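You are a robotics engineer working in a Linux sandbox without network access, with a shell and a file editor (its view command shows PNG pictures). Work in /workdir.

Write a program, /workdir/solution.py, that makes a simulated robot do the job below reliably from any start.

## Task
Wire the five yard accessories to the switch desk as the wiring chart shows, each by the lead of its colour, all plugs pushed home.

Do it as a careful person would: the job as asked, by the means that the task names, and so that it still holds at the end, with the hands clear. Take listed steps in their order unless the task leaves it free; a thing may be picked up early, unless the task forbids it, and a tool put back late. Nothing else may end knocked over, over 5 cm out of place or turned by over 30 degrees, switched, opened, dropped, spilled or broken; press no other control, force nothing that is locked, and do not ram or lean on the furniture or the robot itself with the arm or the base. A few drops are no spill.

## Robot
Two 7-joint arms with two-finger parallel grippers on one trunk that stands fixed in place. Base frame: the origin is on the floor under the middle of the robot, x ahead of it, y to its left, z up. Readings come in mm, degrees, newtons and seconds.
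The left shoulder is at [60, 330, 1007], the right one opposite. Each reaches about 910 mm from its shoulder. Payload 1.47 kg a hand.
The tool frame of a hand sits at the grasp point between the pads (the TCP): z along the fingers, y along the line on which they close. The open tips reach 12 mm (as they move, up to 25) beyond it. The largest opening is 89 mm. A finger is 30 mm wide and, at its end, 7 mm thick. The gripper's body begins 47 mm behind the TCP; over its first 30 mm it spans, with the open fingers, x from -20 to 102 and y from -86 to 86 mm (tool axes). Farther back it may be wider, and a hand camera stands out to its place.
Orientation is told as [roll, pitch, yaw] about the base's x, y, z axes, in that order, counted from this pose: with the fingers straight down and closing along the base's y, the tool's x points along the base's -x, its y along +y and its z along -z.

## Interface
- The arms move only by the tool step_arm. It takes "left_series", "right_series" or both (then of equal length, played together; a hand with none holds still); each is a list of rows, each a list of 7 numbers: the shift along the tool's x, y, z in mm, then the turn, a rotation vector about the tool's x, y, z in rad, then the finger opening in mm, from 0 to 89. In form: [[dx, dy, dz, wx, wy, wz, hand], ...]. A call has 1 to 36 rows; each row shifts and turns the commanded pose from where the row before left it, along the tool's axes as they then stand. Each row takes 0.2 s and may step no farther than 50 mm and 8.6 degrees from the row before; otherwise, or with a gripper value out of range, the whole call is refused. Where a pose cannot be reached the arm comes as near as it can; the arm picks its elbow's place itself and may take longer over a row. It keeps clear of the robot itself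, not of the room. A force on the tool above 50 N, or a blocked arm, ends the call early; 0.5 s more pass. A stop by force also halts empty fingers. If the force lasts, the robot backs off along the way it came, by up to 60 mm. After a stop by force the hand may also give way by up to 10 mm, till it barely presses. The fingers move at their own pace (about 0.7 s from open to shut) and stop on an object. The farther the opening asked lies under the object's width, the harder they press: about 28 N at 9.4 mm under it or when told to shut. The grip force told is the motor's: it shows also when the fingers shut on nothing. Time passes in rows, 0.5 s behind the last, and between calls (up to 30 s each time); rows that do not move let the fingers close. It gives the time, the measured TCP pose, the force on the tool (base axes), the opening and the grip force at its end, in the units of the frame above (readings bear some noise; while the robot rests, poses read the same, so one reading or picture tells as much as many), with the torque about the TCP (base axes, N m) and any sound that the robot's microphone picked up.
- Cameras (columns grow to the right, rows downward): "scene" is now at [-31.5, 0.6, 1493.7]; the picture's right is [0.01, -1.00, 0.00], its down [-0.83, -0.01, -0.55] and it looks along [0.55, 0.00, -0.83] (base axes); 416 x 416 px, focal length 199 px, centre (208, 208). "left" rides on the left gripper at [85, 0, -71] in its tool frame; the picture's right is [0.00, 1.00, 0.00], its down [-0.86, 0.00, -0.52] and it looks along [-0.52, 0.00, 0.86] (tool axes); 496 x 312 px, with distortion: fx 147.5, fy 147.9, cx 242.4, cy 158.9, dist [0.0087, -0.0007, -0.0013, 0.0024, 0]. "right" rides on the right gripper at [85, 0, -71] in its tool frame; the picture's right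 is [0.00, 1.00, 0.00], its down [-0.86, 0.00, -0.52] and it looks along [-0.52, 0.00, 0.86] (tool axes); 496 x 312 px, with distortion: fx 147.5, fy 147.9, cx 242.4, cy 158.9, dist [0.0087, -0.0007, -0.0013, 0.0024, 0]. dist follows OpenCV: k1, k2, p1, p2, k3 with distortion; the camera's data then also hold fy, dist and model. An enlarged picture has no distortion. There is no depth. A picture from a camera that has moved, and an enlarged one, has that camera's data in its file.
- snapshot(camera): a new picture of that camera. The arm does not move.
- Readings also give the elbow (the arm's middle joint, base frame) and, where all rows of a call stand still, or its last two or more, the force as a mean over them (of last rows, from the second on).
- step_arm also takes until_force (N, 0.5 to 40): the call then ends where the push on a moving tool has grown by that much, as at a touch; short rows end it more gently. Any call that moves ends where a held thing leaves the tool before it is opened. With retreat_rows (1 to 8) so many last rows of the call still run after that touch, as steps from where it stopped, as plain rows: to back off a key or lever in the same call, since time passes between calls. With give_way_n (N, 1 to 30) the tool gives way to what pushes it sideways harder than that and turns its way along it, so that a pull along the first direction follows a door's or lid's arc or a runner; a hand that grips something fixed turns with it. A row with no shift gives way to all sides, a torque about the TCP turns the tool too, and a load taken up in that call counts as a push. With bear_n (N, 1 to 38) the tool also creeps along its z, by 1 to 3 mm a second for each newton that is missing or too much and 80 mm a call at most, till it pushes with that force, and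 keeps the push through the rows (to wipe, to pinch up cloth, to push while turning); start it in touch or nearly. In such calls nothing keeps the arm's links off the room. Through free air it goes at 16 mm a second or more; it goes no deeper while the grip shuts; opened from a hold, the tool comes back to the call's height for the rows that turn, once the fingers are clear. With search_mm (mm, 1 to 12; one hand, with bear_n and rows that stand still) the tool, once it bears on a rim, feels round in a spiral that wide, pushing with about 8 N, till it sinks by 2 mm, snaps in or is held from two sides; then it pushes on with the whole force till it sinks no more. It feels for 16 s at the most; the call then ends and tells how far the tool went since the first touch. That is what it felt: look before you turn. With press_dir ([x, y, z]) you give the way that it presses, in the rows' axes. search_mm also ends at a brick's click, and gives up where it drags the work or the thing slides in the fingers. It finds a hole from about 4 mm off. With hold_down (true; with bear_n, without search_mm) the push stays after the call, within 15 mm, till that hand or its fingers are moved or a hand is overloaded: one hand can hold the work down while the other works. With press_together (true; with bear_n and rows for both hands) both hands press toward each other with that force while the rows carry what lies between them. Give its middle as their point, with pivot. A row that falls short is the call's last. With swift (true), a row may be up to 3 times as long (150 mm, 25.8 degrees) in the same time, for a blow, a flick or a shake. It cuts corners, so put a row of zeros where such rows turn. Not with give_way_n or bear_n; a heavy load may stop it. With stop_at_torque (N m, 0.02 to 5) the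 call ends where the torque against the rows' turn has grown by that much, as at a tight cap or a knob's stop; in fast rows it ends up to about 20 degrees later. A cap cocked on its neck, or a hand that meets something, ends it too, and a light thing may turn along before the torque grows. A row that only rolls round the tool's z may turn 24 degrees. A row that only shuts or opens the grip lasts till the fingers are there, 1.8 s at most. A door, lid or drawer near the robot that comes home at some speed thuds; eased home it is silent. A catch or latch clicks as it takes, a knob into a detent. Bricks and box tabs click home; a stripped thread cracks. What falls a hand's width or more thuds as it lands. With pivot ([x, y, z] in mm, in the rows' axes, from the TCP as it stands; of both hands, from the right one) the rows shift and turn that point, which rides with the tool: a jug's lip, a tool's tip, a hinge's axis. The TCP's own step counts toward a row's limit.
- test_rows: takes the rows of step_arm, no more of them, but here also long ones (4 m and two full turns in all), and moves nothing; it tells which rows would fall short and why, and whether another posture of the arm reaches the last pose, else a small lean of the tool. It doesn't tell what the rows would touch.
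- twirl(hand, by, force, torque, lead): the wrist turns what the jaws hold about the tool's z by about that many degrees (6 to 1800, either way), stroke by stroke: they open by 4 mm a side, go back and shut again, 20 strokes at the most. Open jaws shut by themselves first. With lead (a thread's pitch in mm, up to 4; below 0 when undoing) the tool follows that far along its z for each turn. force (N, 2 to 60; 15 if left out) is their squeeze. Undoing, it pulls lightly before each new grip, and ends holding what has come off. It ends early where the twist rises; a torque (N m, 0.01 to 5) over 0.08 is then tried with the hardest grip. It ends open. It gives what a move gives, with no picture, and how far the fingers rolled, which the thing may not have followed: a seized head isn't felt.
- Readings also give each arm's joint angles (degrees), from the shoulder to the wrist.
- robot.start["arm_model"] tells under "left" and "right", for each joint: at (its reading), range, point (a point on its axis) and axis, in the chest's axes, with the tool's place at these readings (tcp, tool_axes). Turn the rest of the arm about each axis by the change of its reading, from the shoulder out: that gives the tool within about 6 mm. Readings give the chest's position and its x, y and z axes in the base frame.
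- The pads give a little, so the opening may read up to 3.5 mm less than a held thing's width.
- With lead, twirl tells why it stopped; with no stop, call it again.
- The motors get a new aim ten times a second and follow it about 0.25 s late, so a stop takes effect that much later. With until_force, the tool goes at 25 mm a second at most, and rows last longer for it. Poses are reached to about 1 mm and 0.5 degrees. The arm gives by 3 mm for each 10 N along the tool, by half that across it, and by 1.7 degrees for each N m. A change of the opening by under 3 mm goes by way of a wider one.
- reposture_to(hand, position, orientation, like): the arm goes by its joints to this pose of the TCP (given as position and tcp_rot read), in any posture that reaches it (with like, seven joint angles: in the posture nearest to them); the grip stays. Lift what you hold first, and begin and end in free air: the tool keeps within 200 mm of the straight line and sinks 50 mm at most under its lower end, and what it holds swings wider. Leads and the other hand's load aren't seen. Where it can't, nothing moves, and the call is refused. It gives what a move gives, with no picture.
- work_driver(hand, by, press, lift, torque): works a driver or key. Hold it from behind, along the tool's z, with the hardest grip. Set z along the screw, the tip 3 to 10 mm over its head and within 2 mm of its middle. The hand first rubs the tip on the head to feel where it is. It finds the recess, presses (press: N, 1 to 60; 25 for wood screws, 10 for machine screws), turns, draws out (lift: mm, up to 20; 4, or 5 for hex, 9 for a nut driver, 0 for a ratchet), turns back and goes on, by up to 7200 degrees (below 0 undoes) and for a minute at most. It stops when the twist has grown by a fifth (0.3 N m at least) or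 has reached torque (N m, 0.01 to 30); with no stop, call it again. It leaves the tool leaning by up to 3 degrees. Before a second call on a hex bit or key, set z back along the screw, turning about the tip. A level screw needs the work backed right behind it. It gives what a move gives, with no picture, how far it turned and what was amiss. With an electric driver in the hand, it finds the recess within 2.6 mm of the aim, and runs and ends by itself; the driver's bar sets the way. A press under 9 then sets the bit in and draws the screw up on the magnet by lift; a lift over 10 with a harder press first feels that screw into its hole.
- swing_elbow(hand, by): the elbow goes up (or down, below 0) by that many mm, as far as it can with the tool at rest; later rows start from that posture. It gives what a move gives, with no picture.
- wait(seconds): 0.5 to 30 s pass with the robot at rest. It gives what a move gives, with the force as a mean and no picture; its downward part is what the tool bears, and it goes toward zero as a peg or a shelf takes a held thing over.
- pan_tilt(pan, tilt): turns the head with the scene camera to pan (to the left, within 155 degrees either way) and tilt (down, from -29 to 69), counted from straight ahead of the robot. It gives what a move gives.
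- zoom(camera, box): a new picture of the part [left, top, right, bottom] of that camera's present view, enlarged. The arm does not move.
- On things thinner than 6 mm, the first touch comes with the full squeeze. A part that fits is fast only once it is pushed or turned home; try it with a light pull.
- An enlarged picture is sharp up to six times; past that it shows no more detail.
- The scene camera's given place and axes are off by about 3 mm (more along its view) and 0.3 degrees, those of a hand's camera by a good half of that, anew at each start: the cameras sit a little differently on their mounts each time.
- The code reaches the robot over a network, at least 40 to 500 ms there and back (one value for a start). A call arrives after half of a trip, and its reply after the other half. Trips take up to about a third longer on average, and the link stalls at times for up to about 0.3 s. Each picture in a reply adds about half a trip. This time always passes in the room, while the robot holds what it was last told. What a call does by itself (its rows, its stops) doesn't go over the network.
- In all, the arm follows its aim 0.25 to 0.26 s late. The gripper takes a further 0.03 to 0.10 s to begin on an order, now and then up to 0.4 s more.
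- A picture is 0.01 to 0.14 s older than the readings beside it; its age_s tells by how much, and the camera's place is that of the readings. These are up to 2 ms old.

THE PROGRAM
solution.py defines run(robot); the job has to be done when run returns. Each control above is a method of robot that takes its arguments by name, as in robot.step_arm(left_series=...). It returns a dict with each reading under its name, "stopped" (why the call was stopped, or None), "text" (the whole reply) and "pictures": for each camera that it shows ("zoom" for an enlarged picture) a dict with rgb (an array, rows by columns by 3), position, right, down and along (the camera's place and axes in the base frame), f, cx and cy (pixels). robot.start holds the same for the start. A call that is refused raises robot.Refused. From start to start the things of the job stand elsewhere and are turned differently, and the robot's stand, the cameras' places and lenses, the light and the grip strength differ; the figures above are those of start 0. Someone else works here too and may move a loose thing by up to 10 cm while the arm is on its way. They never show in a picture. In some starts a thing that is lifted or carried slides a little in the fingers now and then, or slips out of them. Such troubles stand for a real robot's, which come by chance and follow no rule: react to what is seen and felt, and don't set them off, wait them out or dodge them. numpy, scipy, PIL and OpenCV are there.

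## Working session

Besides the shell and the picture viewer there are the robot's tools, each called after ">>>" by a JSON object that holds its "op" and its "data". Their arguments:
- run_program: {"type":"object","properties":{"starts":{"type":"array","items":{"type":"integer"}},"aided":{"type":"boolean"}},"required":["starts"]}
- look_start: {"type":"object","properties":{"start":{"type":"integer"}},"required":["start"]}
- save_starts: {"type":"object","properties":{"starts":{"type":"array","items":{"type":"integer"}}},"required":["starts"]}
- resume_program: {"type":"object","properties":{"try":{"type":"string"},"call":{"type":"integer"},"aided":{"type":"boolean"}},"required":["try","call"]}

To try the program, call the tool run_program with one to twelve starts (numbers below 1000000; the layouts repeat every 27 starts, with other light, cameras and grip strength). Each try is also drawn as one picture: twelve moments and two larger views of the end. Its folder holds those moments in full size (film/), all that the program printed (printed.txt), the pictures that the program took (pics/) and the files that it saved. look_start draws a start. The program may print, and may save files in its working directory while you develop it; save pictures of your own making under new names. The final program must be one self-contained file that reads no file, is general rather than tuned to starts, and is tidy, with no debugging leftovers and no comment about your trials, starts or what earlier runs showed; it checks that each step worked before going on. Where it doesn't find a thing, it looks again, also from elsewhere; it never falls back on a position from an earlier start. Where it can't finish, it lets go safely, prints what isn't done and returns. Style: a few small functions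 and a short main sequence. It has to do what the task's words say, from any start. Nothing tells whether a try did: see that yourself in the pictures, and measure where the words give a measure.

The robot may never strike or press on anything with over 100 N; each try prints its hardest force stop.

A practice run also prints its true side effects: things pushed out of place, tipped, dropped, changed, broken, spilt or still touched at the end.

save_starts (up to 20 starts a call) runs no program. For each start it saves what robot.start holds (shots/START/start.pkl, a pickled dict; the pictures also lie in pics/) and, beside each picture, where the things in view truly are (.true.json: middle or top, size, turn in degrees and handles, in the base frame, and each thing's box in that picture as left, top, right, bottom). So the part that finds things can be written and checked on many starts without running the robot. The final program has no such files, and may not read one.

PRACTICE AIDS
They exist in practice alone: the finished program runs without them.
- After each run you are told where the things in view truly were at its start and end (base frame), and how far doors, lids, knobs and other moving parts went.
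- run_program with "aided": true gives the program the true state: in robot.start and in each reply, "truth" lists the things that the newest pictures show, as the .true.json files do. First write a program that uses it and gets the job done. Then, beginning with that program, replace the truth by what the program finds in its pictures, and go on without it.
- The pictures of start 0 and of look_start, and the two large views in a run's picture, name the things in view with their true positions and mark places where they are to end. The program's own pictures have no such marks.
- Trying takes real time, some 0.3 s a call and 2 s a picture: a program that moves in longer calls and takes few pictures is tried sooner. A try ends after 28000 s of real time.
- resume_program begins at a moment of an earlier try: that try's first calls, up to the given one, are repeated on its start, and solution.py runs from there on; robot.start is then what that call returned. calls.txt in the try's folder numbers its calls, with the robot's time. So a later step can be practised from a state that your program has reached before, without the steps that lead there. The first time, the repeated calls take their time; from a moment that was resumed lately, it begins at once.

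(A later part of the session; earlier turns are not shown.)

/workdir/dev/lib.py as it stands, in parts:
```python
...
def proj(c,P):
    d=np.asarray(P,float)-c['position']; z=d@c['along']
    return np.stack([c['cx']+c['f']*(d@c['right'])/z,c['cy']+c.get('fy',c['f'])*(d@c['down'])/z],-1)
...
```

```bash
cd /workdir; ls; ls dev runs shots; cat dev/lib.py; cat dev/mont.py
```

```text
dev
pics
runs
shots
solution.py
start0
dev:
kin.py
lib.py
m.png
m2.png
mont.py

runs:
002_start1
003_start0
004_start1
004_start10
004_start11
004_start12
004_start13
004_start2
004_start3
004_start4
004_start5
004_start6
004_start7
004_start9
005_start0
006_start0
007_start0
008_start0
009_start0
010_start2
011_start2
011_start7
011_start8
011_start9
012_start2

shots:
0
1
10
11
12
13
2
3
4
5
6
7
8
9
import numpy as np, cv2, pickle
from scipy.spatial.transform import Rotation as Rot
R0=np.diag([-1.,1,-1])
def rot_of(rpy): return Rot.from_euler('xyz',rpy,degrees=True).as_matrix()@R0
def rpy_of(R): return Rot.from_matrix(R@R0.T).as_euler('xyz',degrees=True)
def Rz(a): return Rot.from_euler('z',a,degrees=True).as_matrix()
def Ry(a): return Rot.from_euler('y',a,degrees=True).as_matrix()
def Rx(a): return Rot.from_euler('x',a,degrees=True).as_matrix()
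class Bot:
    def __init__(s,robot):
        s.r=robot; s.last=robot.start; s.n=0
        s.cmd={h:(np.array(s.last[h+'_position']),rot_of(s.last[h+'_tcp_rot'])) for h in('left','right')}
        s.gap={h:89. for h in('left','right')}
    def pose(s,h): return np.array(s.last[h+'_position']),rot_of(s.last[h+'_tcp_rot'])
    def rows(s,h,p,R,gap=None,step=40,turn=8):
        p0,Ra=s.pose(h); p=np.array(p,float)
        if gap is not None: s.gap[h]=gap
        w=Rot.from_matrix(Ra.T@R).as_rotvec()
        n=int(max(1,np.ceil(np.linalg.norm(p-p0)/step),np.ceil(np.degrees(np.linalg.norm(w))/turn)))
        out=[];Rc=Ra
        for i in range(n):
            out.append([*map(float,Rc.T@(p-p0)/n),*map(float,w/n),float(s.gap[h])])
            Rc=Rc@Rot.from_rotvec(w/n).as_matrix()
        return out
    def go(s,h,p,R,gap=None,step=40,turn=8,**k):
        rows=s.rows(h,p,R,gap,step,turn)
        for i in range(0,len(rows),36):
            s.last=s.r.step_arm(**{h+'_series':rows[i:i+36]},**k)
        pp,RR=s.pose(h)
        open('log.txt','a').write(f"go {h} {np.round(p,1)} -> {pp} {s.last[h+'_tcp_rot']} {s.last['stopped']} F {s.last[h+'_ft_force']} gap {s.last[h+'_finger_gap']} J {s.last[h+'_joint angles']}\n")
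        return s.last
    def save(s,name,pic):
        pickle.dump(pic,open(name+'.pkl','wb')); cv2.imwrite(name+'.png',pic['rgb'][:,:,::-1])
def proj(c,P):
    d=np.asarray(P,float)-c['position']; z=d@c['along']
    return np.stack([c['cx']+c['f']*(d@c['right'])/z,c['cy']+c.get('fy',c['f'])*(d@c['down'])/z],-1)
def ray(c,uv):
    uv=np.asarray(uv,float)
    if c.get('dist') is not None:
        K=np.array([[c['f'],0,c['cx']],[0,c['fy'],c['cy']],[0,0,1]])
        xy=cv2.undistortPoints(uv.reshape(-1,1,2),K,np.array(c['dist'],float)).reshape(uv.shape)
    else: xy=(uv-[c['cx'],c['cy']])/c['f']
    return xy[...,:1]*c['right']+xy[...,1:]*c['down']+c['along']
def hit(c,uv,p0,n):
    d=ray(c,uv); n=np.asarray(n,float)
    return c['position']+d*(((np.asarray(p0)-c['position'])@n)/(d@n))[...,None]
def tool(yaw,tilt,roll=0): return Rz(yaw)@Rx(roll)@Ry(-tilt)@R0
def zoom_at(b,cam,c,P,k):
    u,v=proj(c,P); H,W=c['rgb'].shape[:2]; w,h=W/k/2,H/k/2
    u=min(max(u,w),W-w); v=min(max(v,h),H-h)
    return b.r.zoom(camera=cam,box=[int(round(x)) for x in(u-w,v-h,u+w,v+h)])['pictures']['zoom']
def handcam(b,h):
    p,R=b.pose(h); c=dict(b.r.start['pictures'][h]); R0_=rot_of(b.r.start[h+'_tcp_rot']); p0=np.array(b.r.start[h+'_position'])
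    for k in('right','down','along'): c[k]=R@R0_.T@c[k]
    c['position']=p+R@R0_.T@(c['position']-p0)
    return c
N=np.array([1,1,0])/2**.5; S=np.array([1,-1,0])/2**.5; Z=np.array([0,0,1.]); B=np.array([N,S,Z])
np.set_printoptions(suppress=True,precision=1,linewidth=200)
def log(*a): print(*a,file=open('log.txt','a'))
class Bot2(Bot):
    def meas(s,h): return Bot.pose(s,h)
    def pose(s,h): return s.cmd[h]
    def mv(s,h,p,R,**k):
        r=s.go(h,p,R,**k); s.cmd[h]=(np.array(p,float),R) if not r['stopped'] else s.meas(h); return r
    def fine(s,h,p,R,tol=.4,**k):
        s.mv(h,p,R,**k)
        for i in range(5):
            e=p-s.meas(h)[0]
            if np.linalg.norm(e)<tol: break
            s.mv(h,s.cmd[h][0]+e*.7,R)
    def grip(s,h,g):
        s.gap[h]=g; s.last=s.r.step_arm(**{h+'_series':[[0,0,0,0,0,0,g]]*3}); log('grip',s.last[h+'_finger_gap'],s.last[h+'_grasp_force'])
    def st(s,h,tag=''):
        r=s.last; log(tag,'P',B@r[h+'_position'],r[h+'_tcp_rot'],'F',B@r.get(h+'_mean force',r[h+'_ft_force']),'gap',r[h+'_finger_gap'],r['stopped'],[l for l in r['text'].split('\n') if not l.startswith(('left','right','chest','head','t:'))])
import sys,cv2,numpy as np,glob
# usage: mont.py cols scale files...
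cols=int(sys.argv[1]); sc=float(sys.argv[2]); fs=sys.argv[3:]
ims=[cv2.imread(f) for f in fs]; H=max(i.shape[0] for i in ims); W=max(i.shape[1] for i in ims)
out=np.zeros((H*((len(ims)+cols-1)//cols),W*cols,3),np.uint8)
for k,(i,f) in enumerate(zip(ims,fs)):
    i=i.copy(); cv2.putText(i,f.split('/')[-1][:-4],(3,14),0,.5,(0,255,255),1)
    out[k//cols*H:k//cols*H+i.shape[0],k%cols*W:k%cols*W+i.shape[1]]=i
cv2.imwrite('/workdir/dev/m.png',cv2.resize(out,None,fx=sc,fy=sc,interpolation=cv2.INTER_AREA if sc<1 else cv2.INTER_CUBIC))
```

```bash
cd /workdir; cat solution.py | sed -n '/def run/,$p'; cat dev/kin.py; nproc; python3 -c "import cv2, scipy, numpy; print(cv2.__version__, scipy.__version__, numpy.__version__)"
```

```text
def run(robot):
    b=Bot2(robot); h='right'
    b.mv('left',[230,330,1080.],tool(20,0))
    p=N*300+S*550+Z*900; b.mv(h,p,tool(-20,10))
    for br in('neg','pos'):
        if br=='pos':
            b.last=robot.reposture_to(hand=h,position=list(p),orientation=list(rpy_of(tool(60,10))),like=[20,20,0,100,0,70,140])
        log(br,b.last[h+'_joint angles'])
        for s_ in (259,335,411,487,547,607):
            o=[]
            for t in (10,15,20):
                x=''
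                for roll in (-30,-15,0,15,30):
                    R=tool(45,t,roll); T=N*505+S*s_+Z*768-R@[-12,0,20]
                    r=test(b,h,[(T-N*50+Z*30,R),(T,R)])
                    if (t,roll)==(15,0) and s_ in(335,607): log({k:v for k,v in r.items()})
                    x+='.' if 'short' in r['text'] and 'no row' not in r['text'].lower() else '#'
                o.append(x)
            log(s_,o)
        for s_,d in ((450,100),(600,100),(700,130)):
            x=''
            for yaw in range(-90,91,10):
                R=tool(45+yaw,15); T=N*(510-d)+S*s_+Z*746-R@[-12,0,20]
                r=test(b,h,[(T+Z*80,R),(T,R)])
                x+='.' if 'short' in r['text'] and 'no row' not in r['text'].lower() else '#'
            log(s_,d,x)
    b.mv(h,N*450+S*607+Z*830,tool(45,15,20)); log(b.last['text'][:0],b.last[h+'_joint angles'],b.last[h+'_elbow'])
import numpy as np,pickle
from scipy.spatial.transform import Rotation as Rot
from scipy.optimize import least_squares
M=pickle.load(open('/workdir/shots/0/start.pkl','rb'))['arm_model']
def fk(h,q):
    m=M[h]; R=np.eye(3); t=np.zeros(3); pts=[]
    for i in range(7):
        p=np.array(m['point'][i]); a=np.array(m['axis'][i]); pts.append(R@p+t+[0,0,1007])
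        Ri=Rot.from_rotvec(a*np.radians(q[i]-m['at'][i])).as_matrix()
        t=R@(p-Ri@p)+t; R=R@Ri
    return R@np.array(m['tcp'])+t+[0,0,1007],R@np.array(m['tool_axes']).T,pts
def ik(h,p,R,q0=None):
    m=M[h]; lo,hi=np.array(m['range']).T; q0=np.array(m['at'] if q0 is None else q0)
    def f(q):
        pp,RR,_=fk(h,q); return np.r_[pp-p,300*Rot.from_matrix(RR@R.T).as_rotvec(),0.003*(q-q0)]
    r=least_squares(f,q0,bounds=(lo,hi)); return r.x,np.linalg.norm(r.fun[:6])
2
4.12.0 1.16.1 2.3.5
```

View /workdir/start0/pics/000_scene.png

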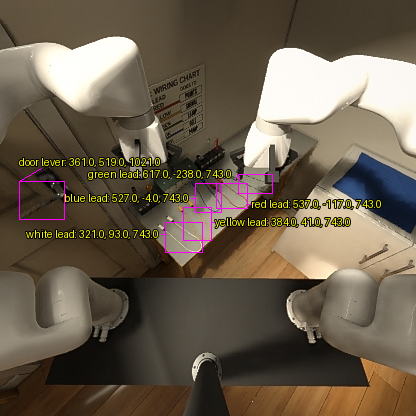

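```bash
cd /workdir; ls runs/003_start0 runs/004_start3 runs/005_start0 runs/009_start0 runs/007_start0 runs/008_start0; python3 -c "
import json;d=json.load(open('shots/0/pics/000_scene.true.json'));print(json.dumps(d)[:3500])"
```

```text
runs/003_start0:
all.pkl
all.png
calls.txt
chart.pkl
chart.png
desk.pkl
desk.png
film
film.png
h1.pkl
h1.png
h1z.pkl
h1z.png
l.pkl
l.png
pics
printed.txt
r.pkl
r.png
scene.pkl
scene.png
solution.py

runs/004_start3:
all.pkl
all.png
calls.txt
chart.pkl
chart.png
desk.pkl
desk.png
film
film.png
pics
printed.txt
scene.pkl
scene.png
solution.py

runs/005_start0:
calls.txt
film
film.png
log.txt
p1.pkl
p1.png
p2.pkl
p2.png
pics
printed.txt
s116.pkl
s116.png
s176.pkl
s176.png
s252.pkl
s252.png
s327.pkl
s327.png
s403.pkl
s403.png
s478.pkl
s478.png
solution.py
w.pkl
w.png

runs/007_start0:
a.pkl
a.png
b.pkl
b.png
c.pkl
c.png
calls.txt
d.pkl
d.png
e.pkl
e.png
film
film.png
log.txt
pics
printed.txt
solution.py

runs/008_start0:
calls.txt
film
film.png
k00.pkl
k00.png
k01.pkl
k01.png
k02.pkl
k02.png
k03.pkl
k03.png
k04.pkl
k04.png
k05.pkl
k05.png
k06.pkl
k06.png
k07.pkl
k07.png
k08.pkl
k08.png
k09.pkl
k09.png
k10.pkl
k10.png
k11.pkl
k11.png
k12.pkl
k12.png
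k13.pkl
k13.png
log.txt
pics
printed.txt
solution.py

runs/009_start0:
H00.pkl
H00.png
H01.pkl
H01.png
H02.pkl
H02.png
H03.pkl
H03.png
H04.pkl
H04.png
H05.pkl
H05.png
H06.pkl
H06.png
H07.pkl
H07.png
H08.pkl
H08.png
H09.pkl
H09.png
L00.pkl
L00.png
L01.pkl
L01.png
L02.pkl
L02.png
L03.pkl
L03.png
L04.pkl
L04.png
L05.pkl
L05.png
L06.pkl
L06.png
L07.pkl
L07.png
L08.pkl
L08.png
L09.pkl
L09.png
L10.pkl
L10.png
P00.pkl
P00.png
P01.pkl
P01.png
P02.pkl
P02.png
P03.pkl
P03.png
P04.pkl
P04.png
P05.pkl
P05.png
P06.pkl
P06.png
P07.pkl
P07.png
P08.pkl
P08.png
P09.pkl
P09.png
calls.txt
film
film.png
log.txt
pics
printed.txt
solution.py
{"time_s": 0.0, "things": [{"name": "red lead", "centre": [537.0, -117.0, 743.0], "corners": [[475.0, -145.0, 742.0], [504.0, -180.0, 742.0], [619.0, -73.0, 746.0], [583.0, -36.0, 746.0]], "top_z": 746.0, "box": [216, 183, 247, 208]}, {"name": "red plug", "centre": [598.0, -21.0, 746.0], "size": [13.0, 13.0, 45.0], "yaw": 134.0, "tilt": 90, "foot_top_z": [740.0, 753.0]}, {"name": "red plug", "centre": [634.0, -58.0, 746.0], "size": [13.0, 13.0, 45.0], "yaw": 134.0, "tilt": 90, "foot_top_z": [740.0, 753.0]}, {"name": "yellow lead", "centre": [384.0, 41.0, 743.0], "corners": [[332.0, -12.0, 742.0], [474.0, 68.0, 746.0], [445.0, 111.0, 746.0], [315.0, 18.0, 742.0]], "top_z": 746.0, "box": [183, 207, 211, 240]}, {"name": "yellow plug", "centre": [463.0, 123.0, 746.0], "size": [13.0, 13.0, 45.0], "yaw": 123.0, "tilt": 90, "foot_top_z": [740.0, 753.0]}, {"name": "yellow plug", "centre": [491.0, 79.0, 746.0], "size": [13.0, 13.0, 45.0], "yaw": 123.0, "tilt": 90, "foot_top_z": [740.0, 753.0]}, {"name": "green lead", "centre": [617.0, -238.0, 743.0], "corners": [[567.0, -294.0, 741.0], [599.0, -309.0, 742.0], [684.0, -173.0, 746.0], [638.0, -148.0, 746.0]], "top_z":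 746.0, "box": [238, 174, 272, 193]}, {"name": "green plug", "centre": [649.0, -129.0, 746.0], "size": [13.0, 13.0, 45.0], "yaw": 151.0, "tilt": 90, "foot_top_z": [740.0, 753.0]}, {"name": "green plug", "centre": [694.0, -155.0, 746.0], "size": [13.0, 13.0, 45.0], "yaw": 151.0, "tilt": 90, "foot_top_z": [740.0, 753.0]}, {"name": "blue lead", "centre": [527.0, -4.0, 743.0], "corners": [[474.0, -54.0, 742.0], [617.0, 17.0, 746.0], [592.0, 62.0, 746.0], [456.0, -25.0, 742.0]], "top_z": 746.0, "box": [195, 183, 221, 212]}, {"name": "blue plug", "centre": [611.0, 73.0, 746.0], "size": [13.0, 13.0, 45.0], "yaw": 119.0, "tilt": 90, "foot_top_z": [740.0, 753.0]}, {"name": "blue plug", "centre": [636.0, 27.0, 746.0], "size": [13.0, 13.0, 45.0], "yaw": 119.0, "tilt": 90, "foot_top_z": [740.0, 753.0]}, {"name": "white lead", "centre": [321.0, 93.0, 743.0], "corners": [[263.0, 45.0, 742.0], [293.0, 26.0, 742.0], [397.0, 148.0, 746.0], [356.0, 180.0, 746.0]], "top_z": 746.0, "box": [165, 222, 202, 252]}, {"name": "white plug", "centre": [369.0, 197.0, 746.0], "size": [13.0, 13.0, 45.0], "yaw": 142.0, "tilt": 90, "foot_top_z": [740.0, 753.0]}, {"name": "white plug", "centre": [410.0, 165.0, 746.0], "size": [13.0, 13.0, 45.0], "yaw": 142.0, "tilt": 90, "foot_top_z": [740.0, 753.0]}, {"name": "door lever", "centre": [361.0, 519.0, 1021.0], "handles": [[284.0, 485.0, 1022.0]], "moves": "turns", "axis": [-0.71, -0.71, 0.0], "pivot": [375.0, 477.0, 1020.0], "now": -0.0, "shut_open": [0.0, 40.0], "box": [19, 181, 64, 219]}]}
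```

```bash
cd /workdir; python3 dev/mont.py 2 1.6 runs/004_start3/{scene,all,chart,desk}.png; sed -n '/def run/,$p' runs/004_start3/solution.py
```

```text
def run(robot):
    b=Bot(robot)
    b.go('left',[230,330,1100],R0)
    b.go('right',[300,-400,1100],R0)
    r=robot.pan_tilt(pan=10,tilt=45)
    c=robot.snapshot(camera='scene')['pictures']['scene']; b.save('scene',c)
    for n,P,w in [('chart',[690,250,960],.3),('desk',[620,170,770],.32),('all',[560,80,750],.48)]:
        u,v=proj(c,P); w*=c['f']
        r=robot.zoom(camera='scene',box=[int(u-w),int(v-w),int(u+w),int(v+w)])
        z=r['pictures']['zoom']; b.save(n,z)
```

View /workdir/dev/m.png

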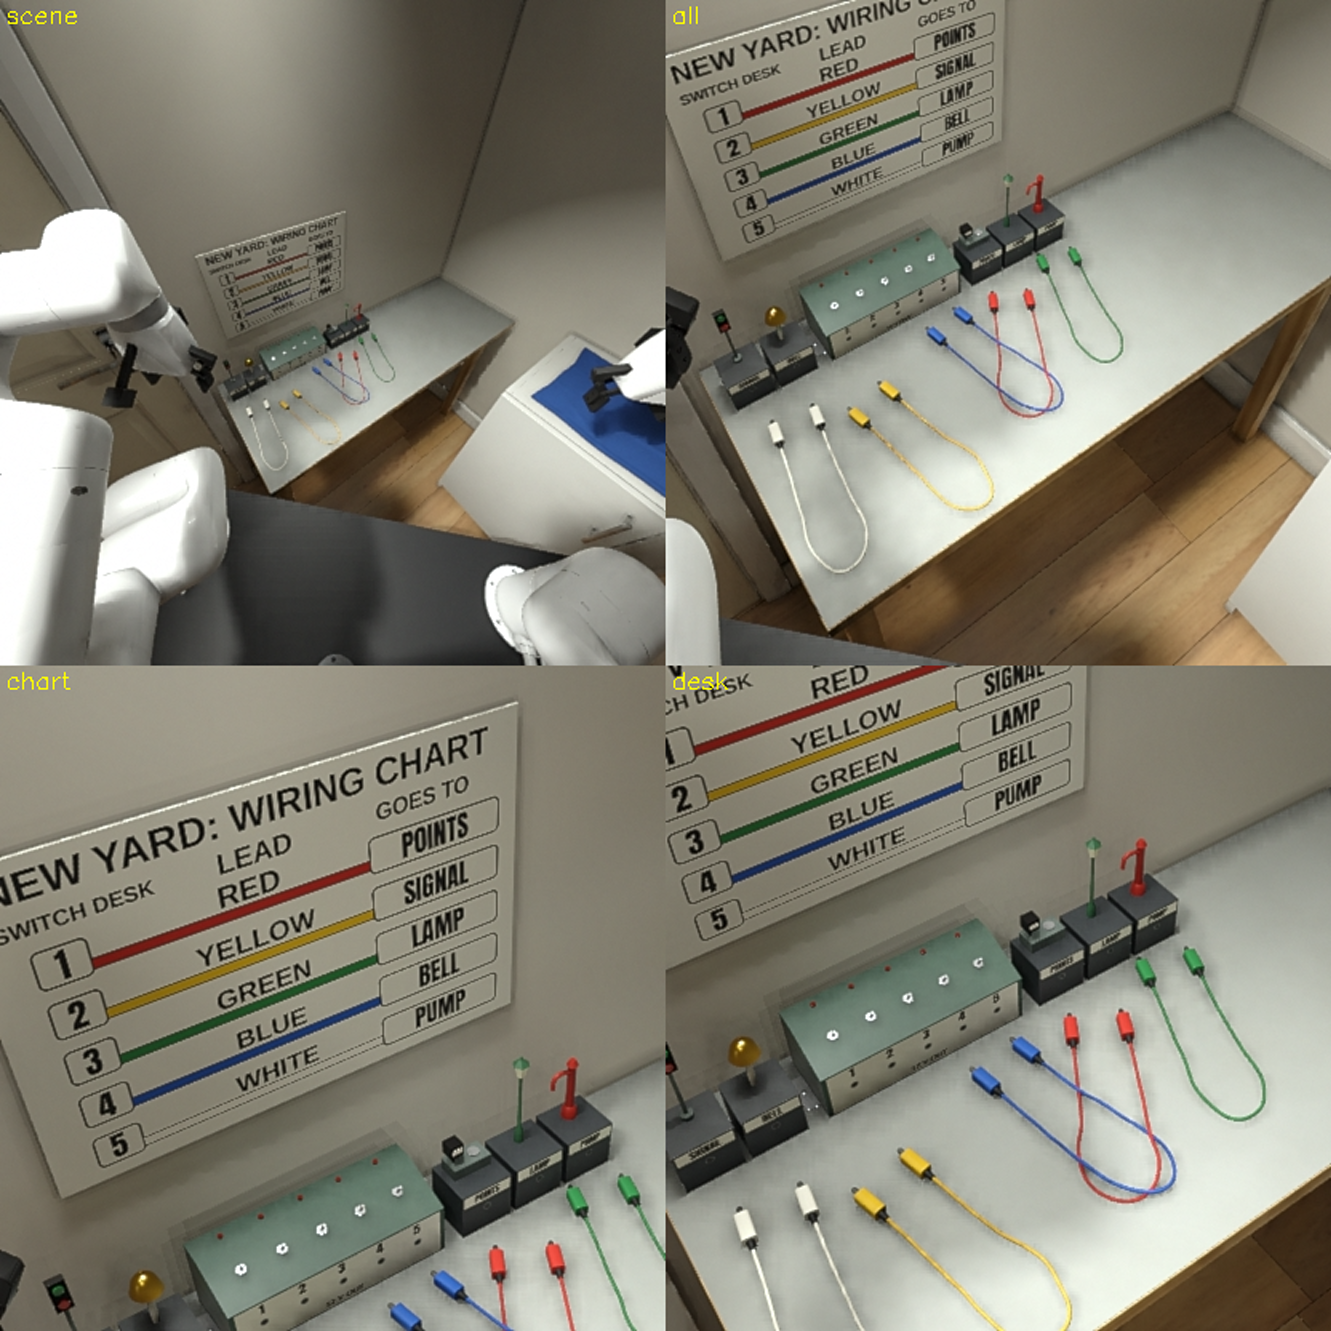

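```bash
cd /workdir; python3 dev/mont.py 3 1.0 runs/005_start0/{s116,s176,s252,s327,s403,s478,p1,p2,w}.png runs/009_start0/{H00,P00,P03}.png; sed -n '/def run/,$p' runs/005_start0/solution.py;  sed -n '/def run/,$p' runs/009_start0/solution.py
```

```text
def run(robot):
    b=Bot(robot); h='left'
    b.go('right',[300,-400,1100],R0)
    b.go(h,N*430+S*300+Z*900,tool(45,0),gap=22)
    for s_ in (116,176,252,327,403,478):
        b.go(h,N*445+S*s_+Z*800,tool(45,0),gap=60)
        c=handcam(b,h)
        b.save(f's{s_}',zoom_at(b,h,c,N*506+S*s_+Z*767,4))
    b.save('w',robot.snapshot(camera=h)['pictures'][h])
    b.go(h,N*470+S*200+Z*800,tool(45,0),gap=22)
    for g in (40,22,13,0):
        b.go(h,N*470+S*200+Z*775,tool(45,0),gap=g)
        b.go(h,N*470+S*200+Z*775,tool(45,0),gap=g)
        b.last=robot.step_arm(left_series=[[0,0,1,0,0,0,g]]*30,until_force=3)
        print(g,b.last['left_position'],b.last['left_ft_force'],b.last['left_finger_gap'],b.last['stopped'])
    b.go(h,N*470+S*200+Z*800,tool(45,0),gap=22)
    P=np.array([463,123,746.]); R=tool(33,0)
    b.go(h,P+Z*60,R,gap=40)
    b.save('p1',zoom_at(b,h,handcam(b,h),P,5))
    b.go(h,P+Z*60+R[:,0]*-80,R,gap=40)
    b.save('p2',zoom_at(b,h,handcam(b,h),P,2.5))
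def run(robot):
    b=Bot2(robot)
    b.mv('left',*PARK['left'])
    p,R=PARK['right']; b.mv('right',p,R0)
    b.last=robot.reposture_to(hand='right',position=list(p),orientation=list(rpy_of(R)),like=[20,0,0,100,0,70,140]); b.cmd['right']=(p,R); log(b.last['right_joint angles'])
    robot.pan_tilt(pan=8,tilt=52)
    for k,j in enumerate([('left','white',1,'d5',0,0,90),('left','white',0,'PUMP',0,30,120),('left','yellow',1,'d2'),('left','yellow',0,'SIG'),('left','blue',0,'BELL'),('left','blue',0,'d4'),('left','red',0,'d1'),('left','red',0,'PTS'),('right','green',0,'d3',15),('right','green',0,'LAMP',15)]):
        try: job(b,j[0],k,*j[1:])
        except IndexError: log('missing',j)
    look(b,10)
```

View /workdir/dev/m.png

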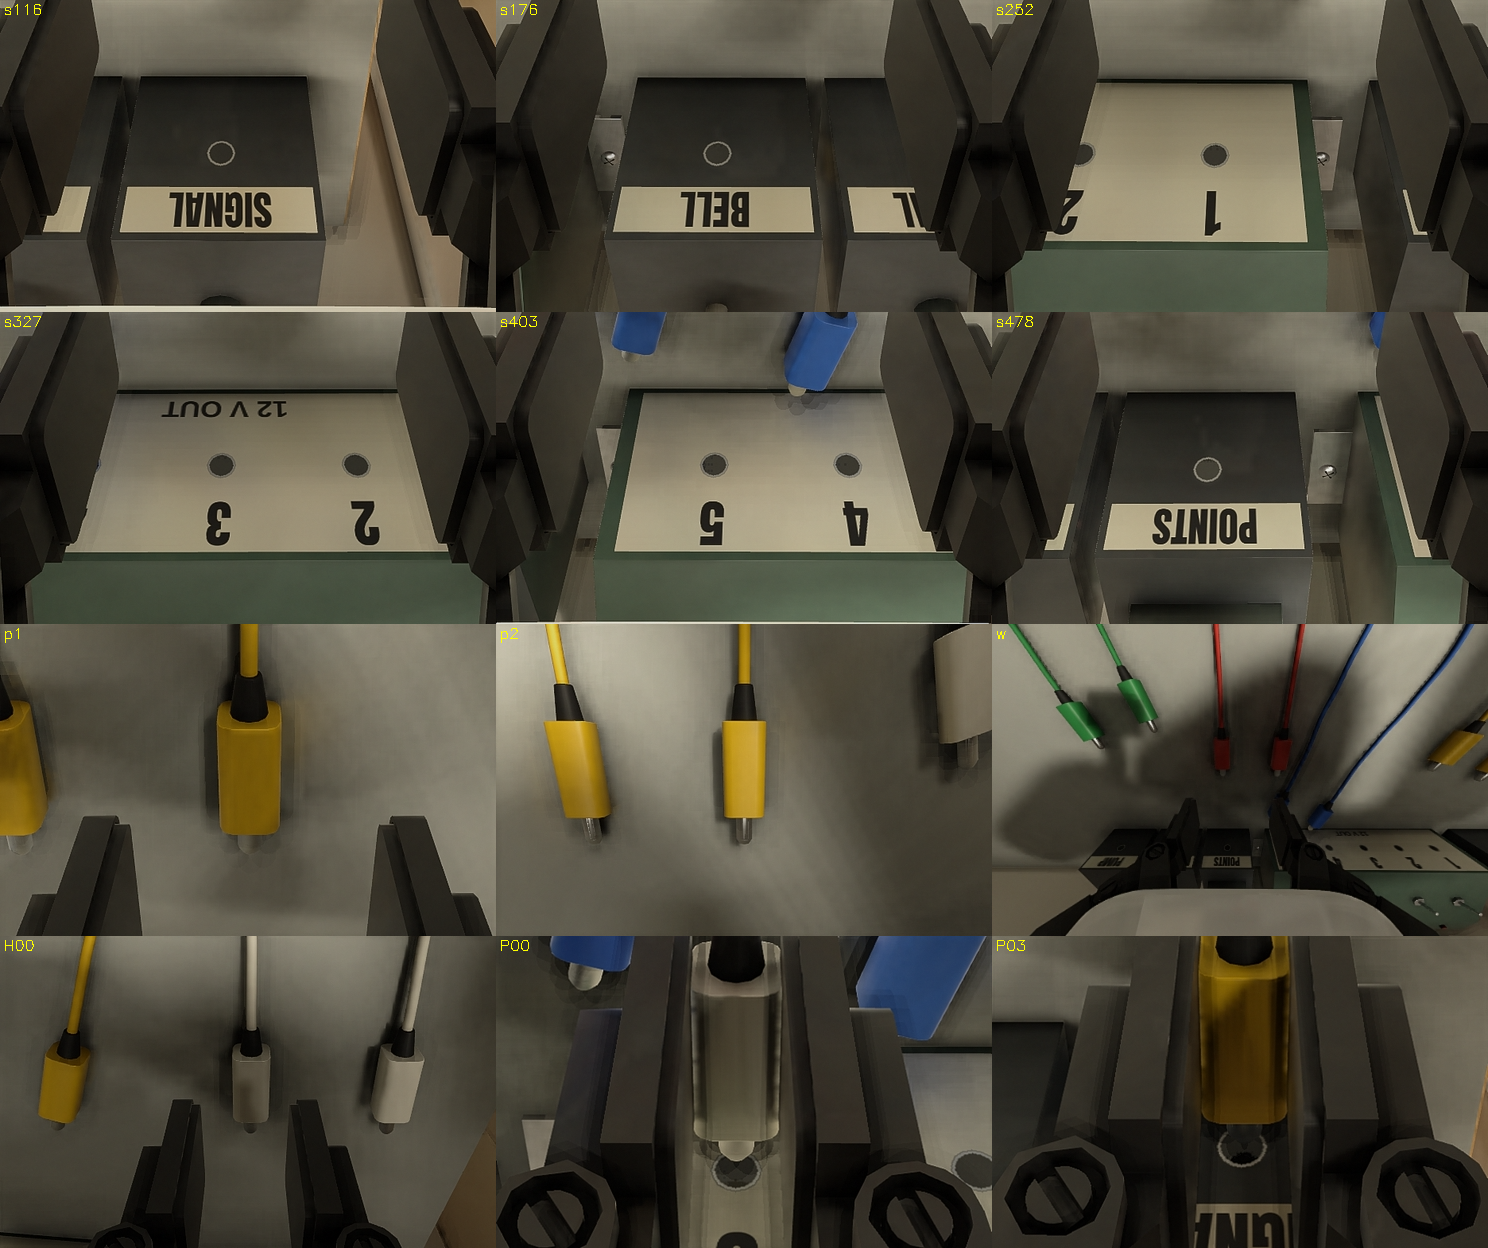

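```bash
cd /workdir; cat runs/009_start0/solution.py | sed -n '/^PARK/,/def run/p'; cat runs/011_start2/solution.py | sed -n '/^PARK/,$p'; python3 - <<'E'
import sys; sys.path.insert(0,'dev')
from lib import *
import glob
def top(c,k=.7,z=743):
    s,n=np.meshgrid(np.arange(50,800,1/k),np.arange(600,220,-1/k))
    P=s[...,None]*S+n[...,None]*N+z*Z
    uv=proj(c,P).astype(np.float32)
    return cv2.remap(c['rgb'],uv[...,0],uv[...,1],cv2.INTER_CUBIC)
for f in sorted(glob.glob('runs/009_start0/L*.pkl'))+['runs/011_start2/L03.pkl']:
    c=pickle.load(open(f,'rb')); cv2.imwrite('/tmp/'+f.split('/')[1][:3]+f.split('/')[-1][:-4]+'.png',top(c)[:,:,::-1])
E
python3 dev/mont.py 3 1 /tmp/009L*.png /tmp/011L03.png
```

```text
PARK={'left':(np.array([230,330,1080.]),tool(20,0)),'right':(np.array([400,-420,1000.]),tool(45,0))}
def look(b,k):
    c=b.r.snapshot(camera='scene')['pictures']['scene'] if k==0 else b.c
    b.c=c
    u,v=proj(c,N*400+S*365+Z*750); w=c['f']*.36
    r=b.r.zoom(camera='scene',box=[int(u-w),int(v-w),int(u+w),int(v+w)]); z=r['pictures']['zoom']; z['truth']=r['truth']; b.save(f'L{k:02}',z)
    return r['truth']
def job(b,h,k,col,which,sock,tilt=0,roll=0,lift=50):
    T=look(b,k); T=T['things'] if isinstance(T,dict) else T
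    ps=[t for t in T if t['name']==col+' plug' and not(t['centre'][2]>760 and t['centre']@N>490)]
    ps.sort(key=lambda t:t['centre']@S); t=ps[which]; log(col,t)
    yaw=(t['yaw']-90+45)%180-45; P=np.array(t['centre']); R=tool(yaw,tilt); a=Rz(yaw)[:,0]
    ct,st=np.cos(np.radians(tilt)),np.sin(np.radians(tilt))
    G=P-a*(15*ct+25*st-9); G[2]=740+25*ct+15*st+(2 if tilt==0 else 1)
    b.mv(h,G+Z*130,R,gap=24); b.mv(h,G+Z*40,R)
    r=b.r.snapshot(camera=h); z=zoom_at(b,h,r['pictures'][h],P,3); z['truth']=r['truth']; b.save(f'H{k:02}',z)
    b.fine(h,G,R,tol=.8); b.grip(h,0); off=R.T@(np.r_[P[:2],746.5]-b.meas(h)[0]); off[1]=0
    b.mv(h,G+Z*lift,R)
    R=tool(45,tilt,-roll); T=N*484+S*SOCK[sock]+Z*767.5-R@off
    b.mv(h,T-N*30+Z*(lift-20),R,step=25); b.mv(h,T-N*8,R); b.fine(h,T,R,tol=.7); b.st(h,'pre')
    b.save(f'P{k:02}',zoom_at(b,h,handcam(b,h),T+R@off+N*6,6))
    d=R.T@N
    for i in range(2):
        b.last=b.r.step_arm(**{h+'_series':[[*(d*2),0,0,0,0]]*18},until_force=18); log(b.last['text'].split('\n')[-3:], B@(b.last[h+'_position']+R@off))
    b.cmd[h]=(b.meas(h)[0],R)
    b.grip(h,22); b.mv(h,b.cmd[h][0]-R[:,2]*40-N*8,R); b.mv(h,b.cmd[h][0]+Z*120-N*30,R)
    b.mv(h,*PARK[h])
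def run(robot):
PARK={'left':(np.array([230,330,1080.]),tool(20,0)),'right':(np.array([330,-450,1050.]),tool(-20,0))}
def look(b,k):
    c=b.r.snapshot(camera='scene')['pictures']['scene'] if k==0 else b.c
    b.c=c
    u,v=proj(c,N*400+S*450+Z*750); w=c['f']*.45
    r=b.r.zoom(camera='scene',box=[int(u-w),int(v-w),int(u+w),int(v+w)]); z=r['pictures']['zoom']; z['truth']=r['truth']; b.save(f'L{k:02}',z)
    return r['truth']
def run(robot):
    b=Bot2(robot); h='right'
    b.mv('left',*PARK['left']); b.mv(h,*PARK[h])
    robot.pan_tilt(pan=0,tilt=52)
    T=look(b,0); T=T['things'] if isinstance(T,dict) else T
    L=[t for t in T if t['name']=='white lead'][0]; ps=np.array([t['centre'] for t in T if t['name']=='white plug']); m=ps.mean(0)
    C=np.array(L['corners']); C=C[np.argsort(-np.linalg.norm(C-m,axis=1))[:2]]; A=C.mean(0); a=(m-A)*[1,1,0]; ln=np.linalg.norm(a); a/=ln; yaw=np.degrees(np.arctan2(a[1],a[0])); log(L,ln,yaw)
    R=tool(yaw-90,0); G=np.r_[A[:2],765.5]
    b.mv(h,G+Z*150,R,gap=30); b.mv(h,G+Z*40,R)
    r=b.r.snapshot(camera=h); z=zoom_at(b,h,r['pictures'][h],A,2); b.save('H0',z)
    b.mv(h,G+Z*15,R); b.mv(h,G,R,step=3,until_force=4); b.grip(h,0); b.st(h)
    b.mv(h,G+Z*100+a*20,R,step=15); b.mv(h,G+Z*230+a*60,R,step=15); look(b,1); b.st(h)
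    y2=65; a2=Rz(y2)[:,0]; R=tool(y2-90,0); P=N*375+S*720+Z*765.5
    b.mv(h,P+Z*230,R,step=15); b.r.wait(seconds=1); look(b,2)
    for i,t in enumerate(np.radians([15,30,45,60,75,90])):
        b.mv(h,P-a2*(ln+10)*np.sin(t)+Z*((ln-5)*np.cos(t)+4),R,step=10)
    b.grip(h,25); b.mv(h,b.cmd[h][0]+Z*100,R); b.mv(h,*PARK[h]); b.mv(h,[150,-520,1050],PARK[h][1]); look(b,3)
```

View /workdir/dev/m.png

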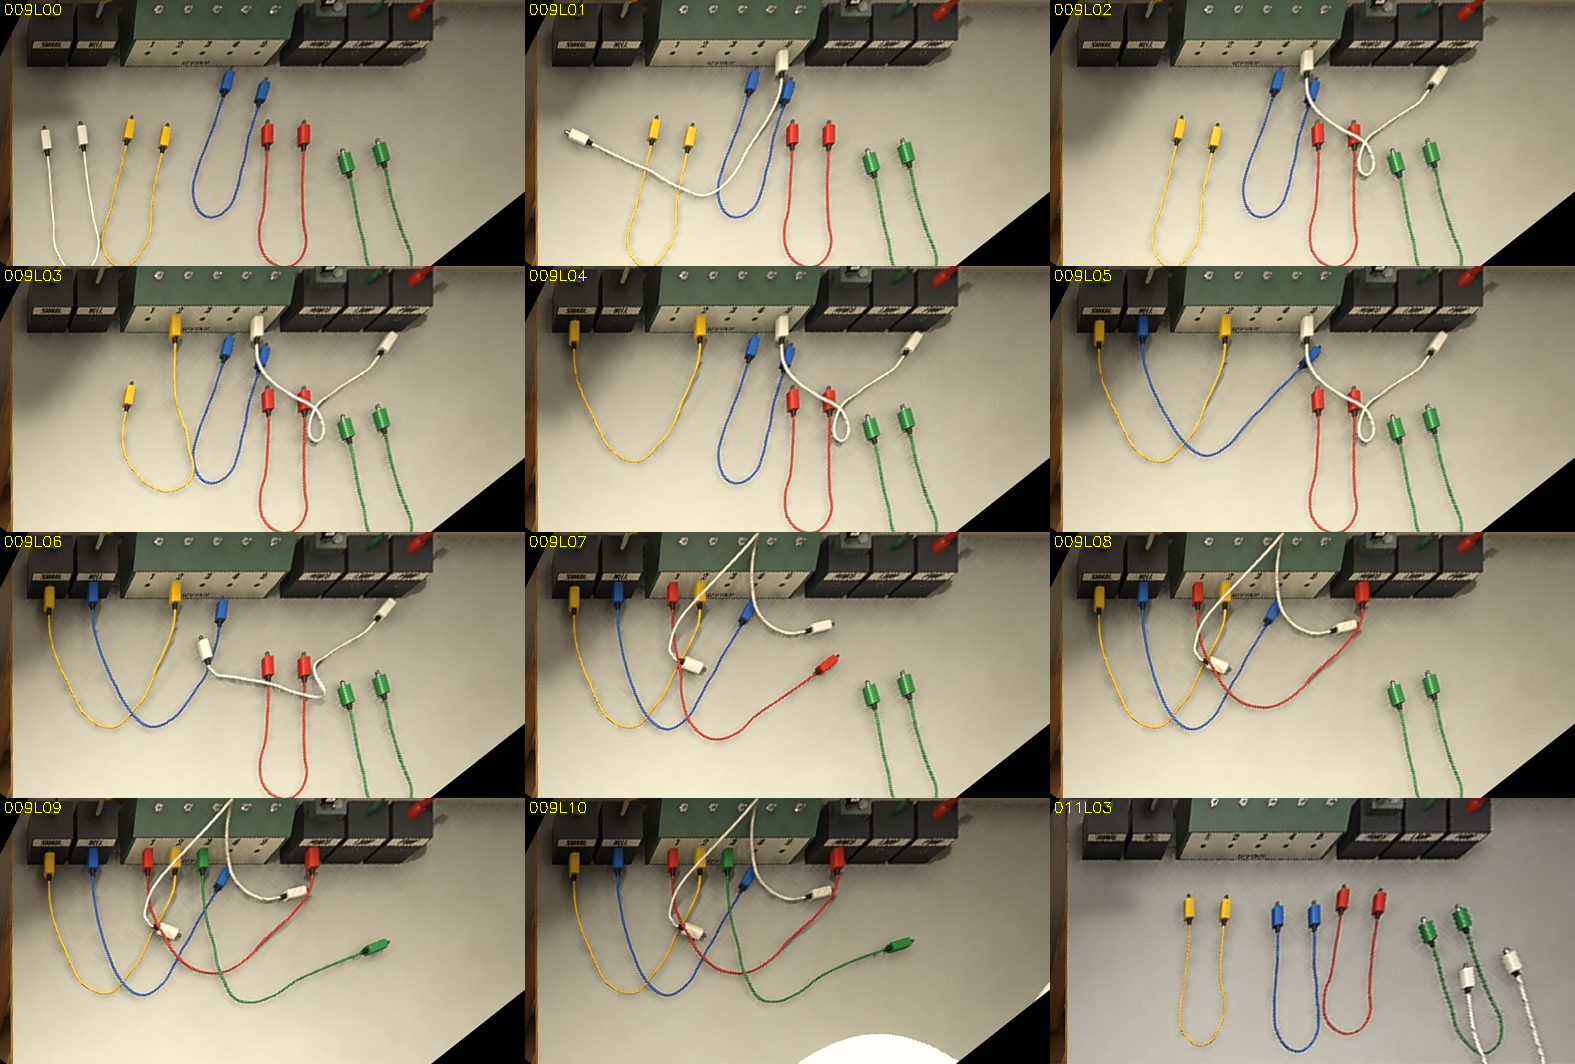

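```bash
cd /workdir; python3 - <<'E'
import sys; sys.path.insert(0,'dev')
from lib import *
import glob,json
def top(c,k=.75,z=743,o=0):
    s,n=np.meshgrid(np.arange(50,750,1/k),np.arange(580,140,-1/k))
    P=s[...,None]*S+n[...,None]*N+z*Z+o
    uv=proj(c,P).astype(np.float32)
    return cv2.remap(c['rgb'],uv[...,0],uv[...,1],cv2.INTER_CUBIC)
for i in (1,2,3,4,5,6,7,9,10,11,12,13):
    o={3:np.array([-35,106,0]),12:np.array([0,70,0])}.get(i,0)
    c=pickle.load(open(f'runs/004_start{i}/all.pkl','rb')); cv2.imwrite(f'/tmp/lay{i:02}.png',top(c,o=o)[:,:,::-1])
E
python3 dev/mont.py 3 1 /tmp/lay*.png
```

```text
(no output)
```

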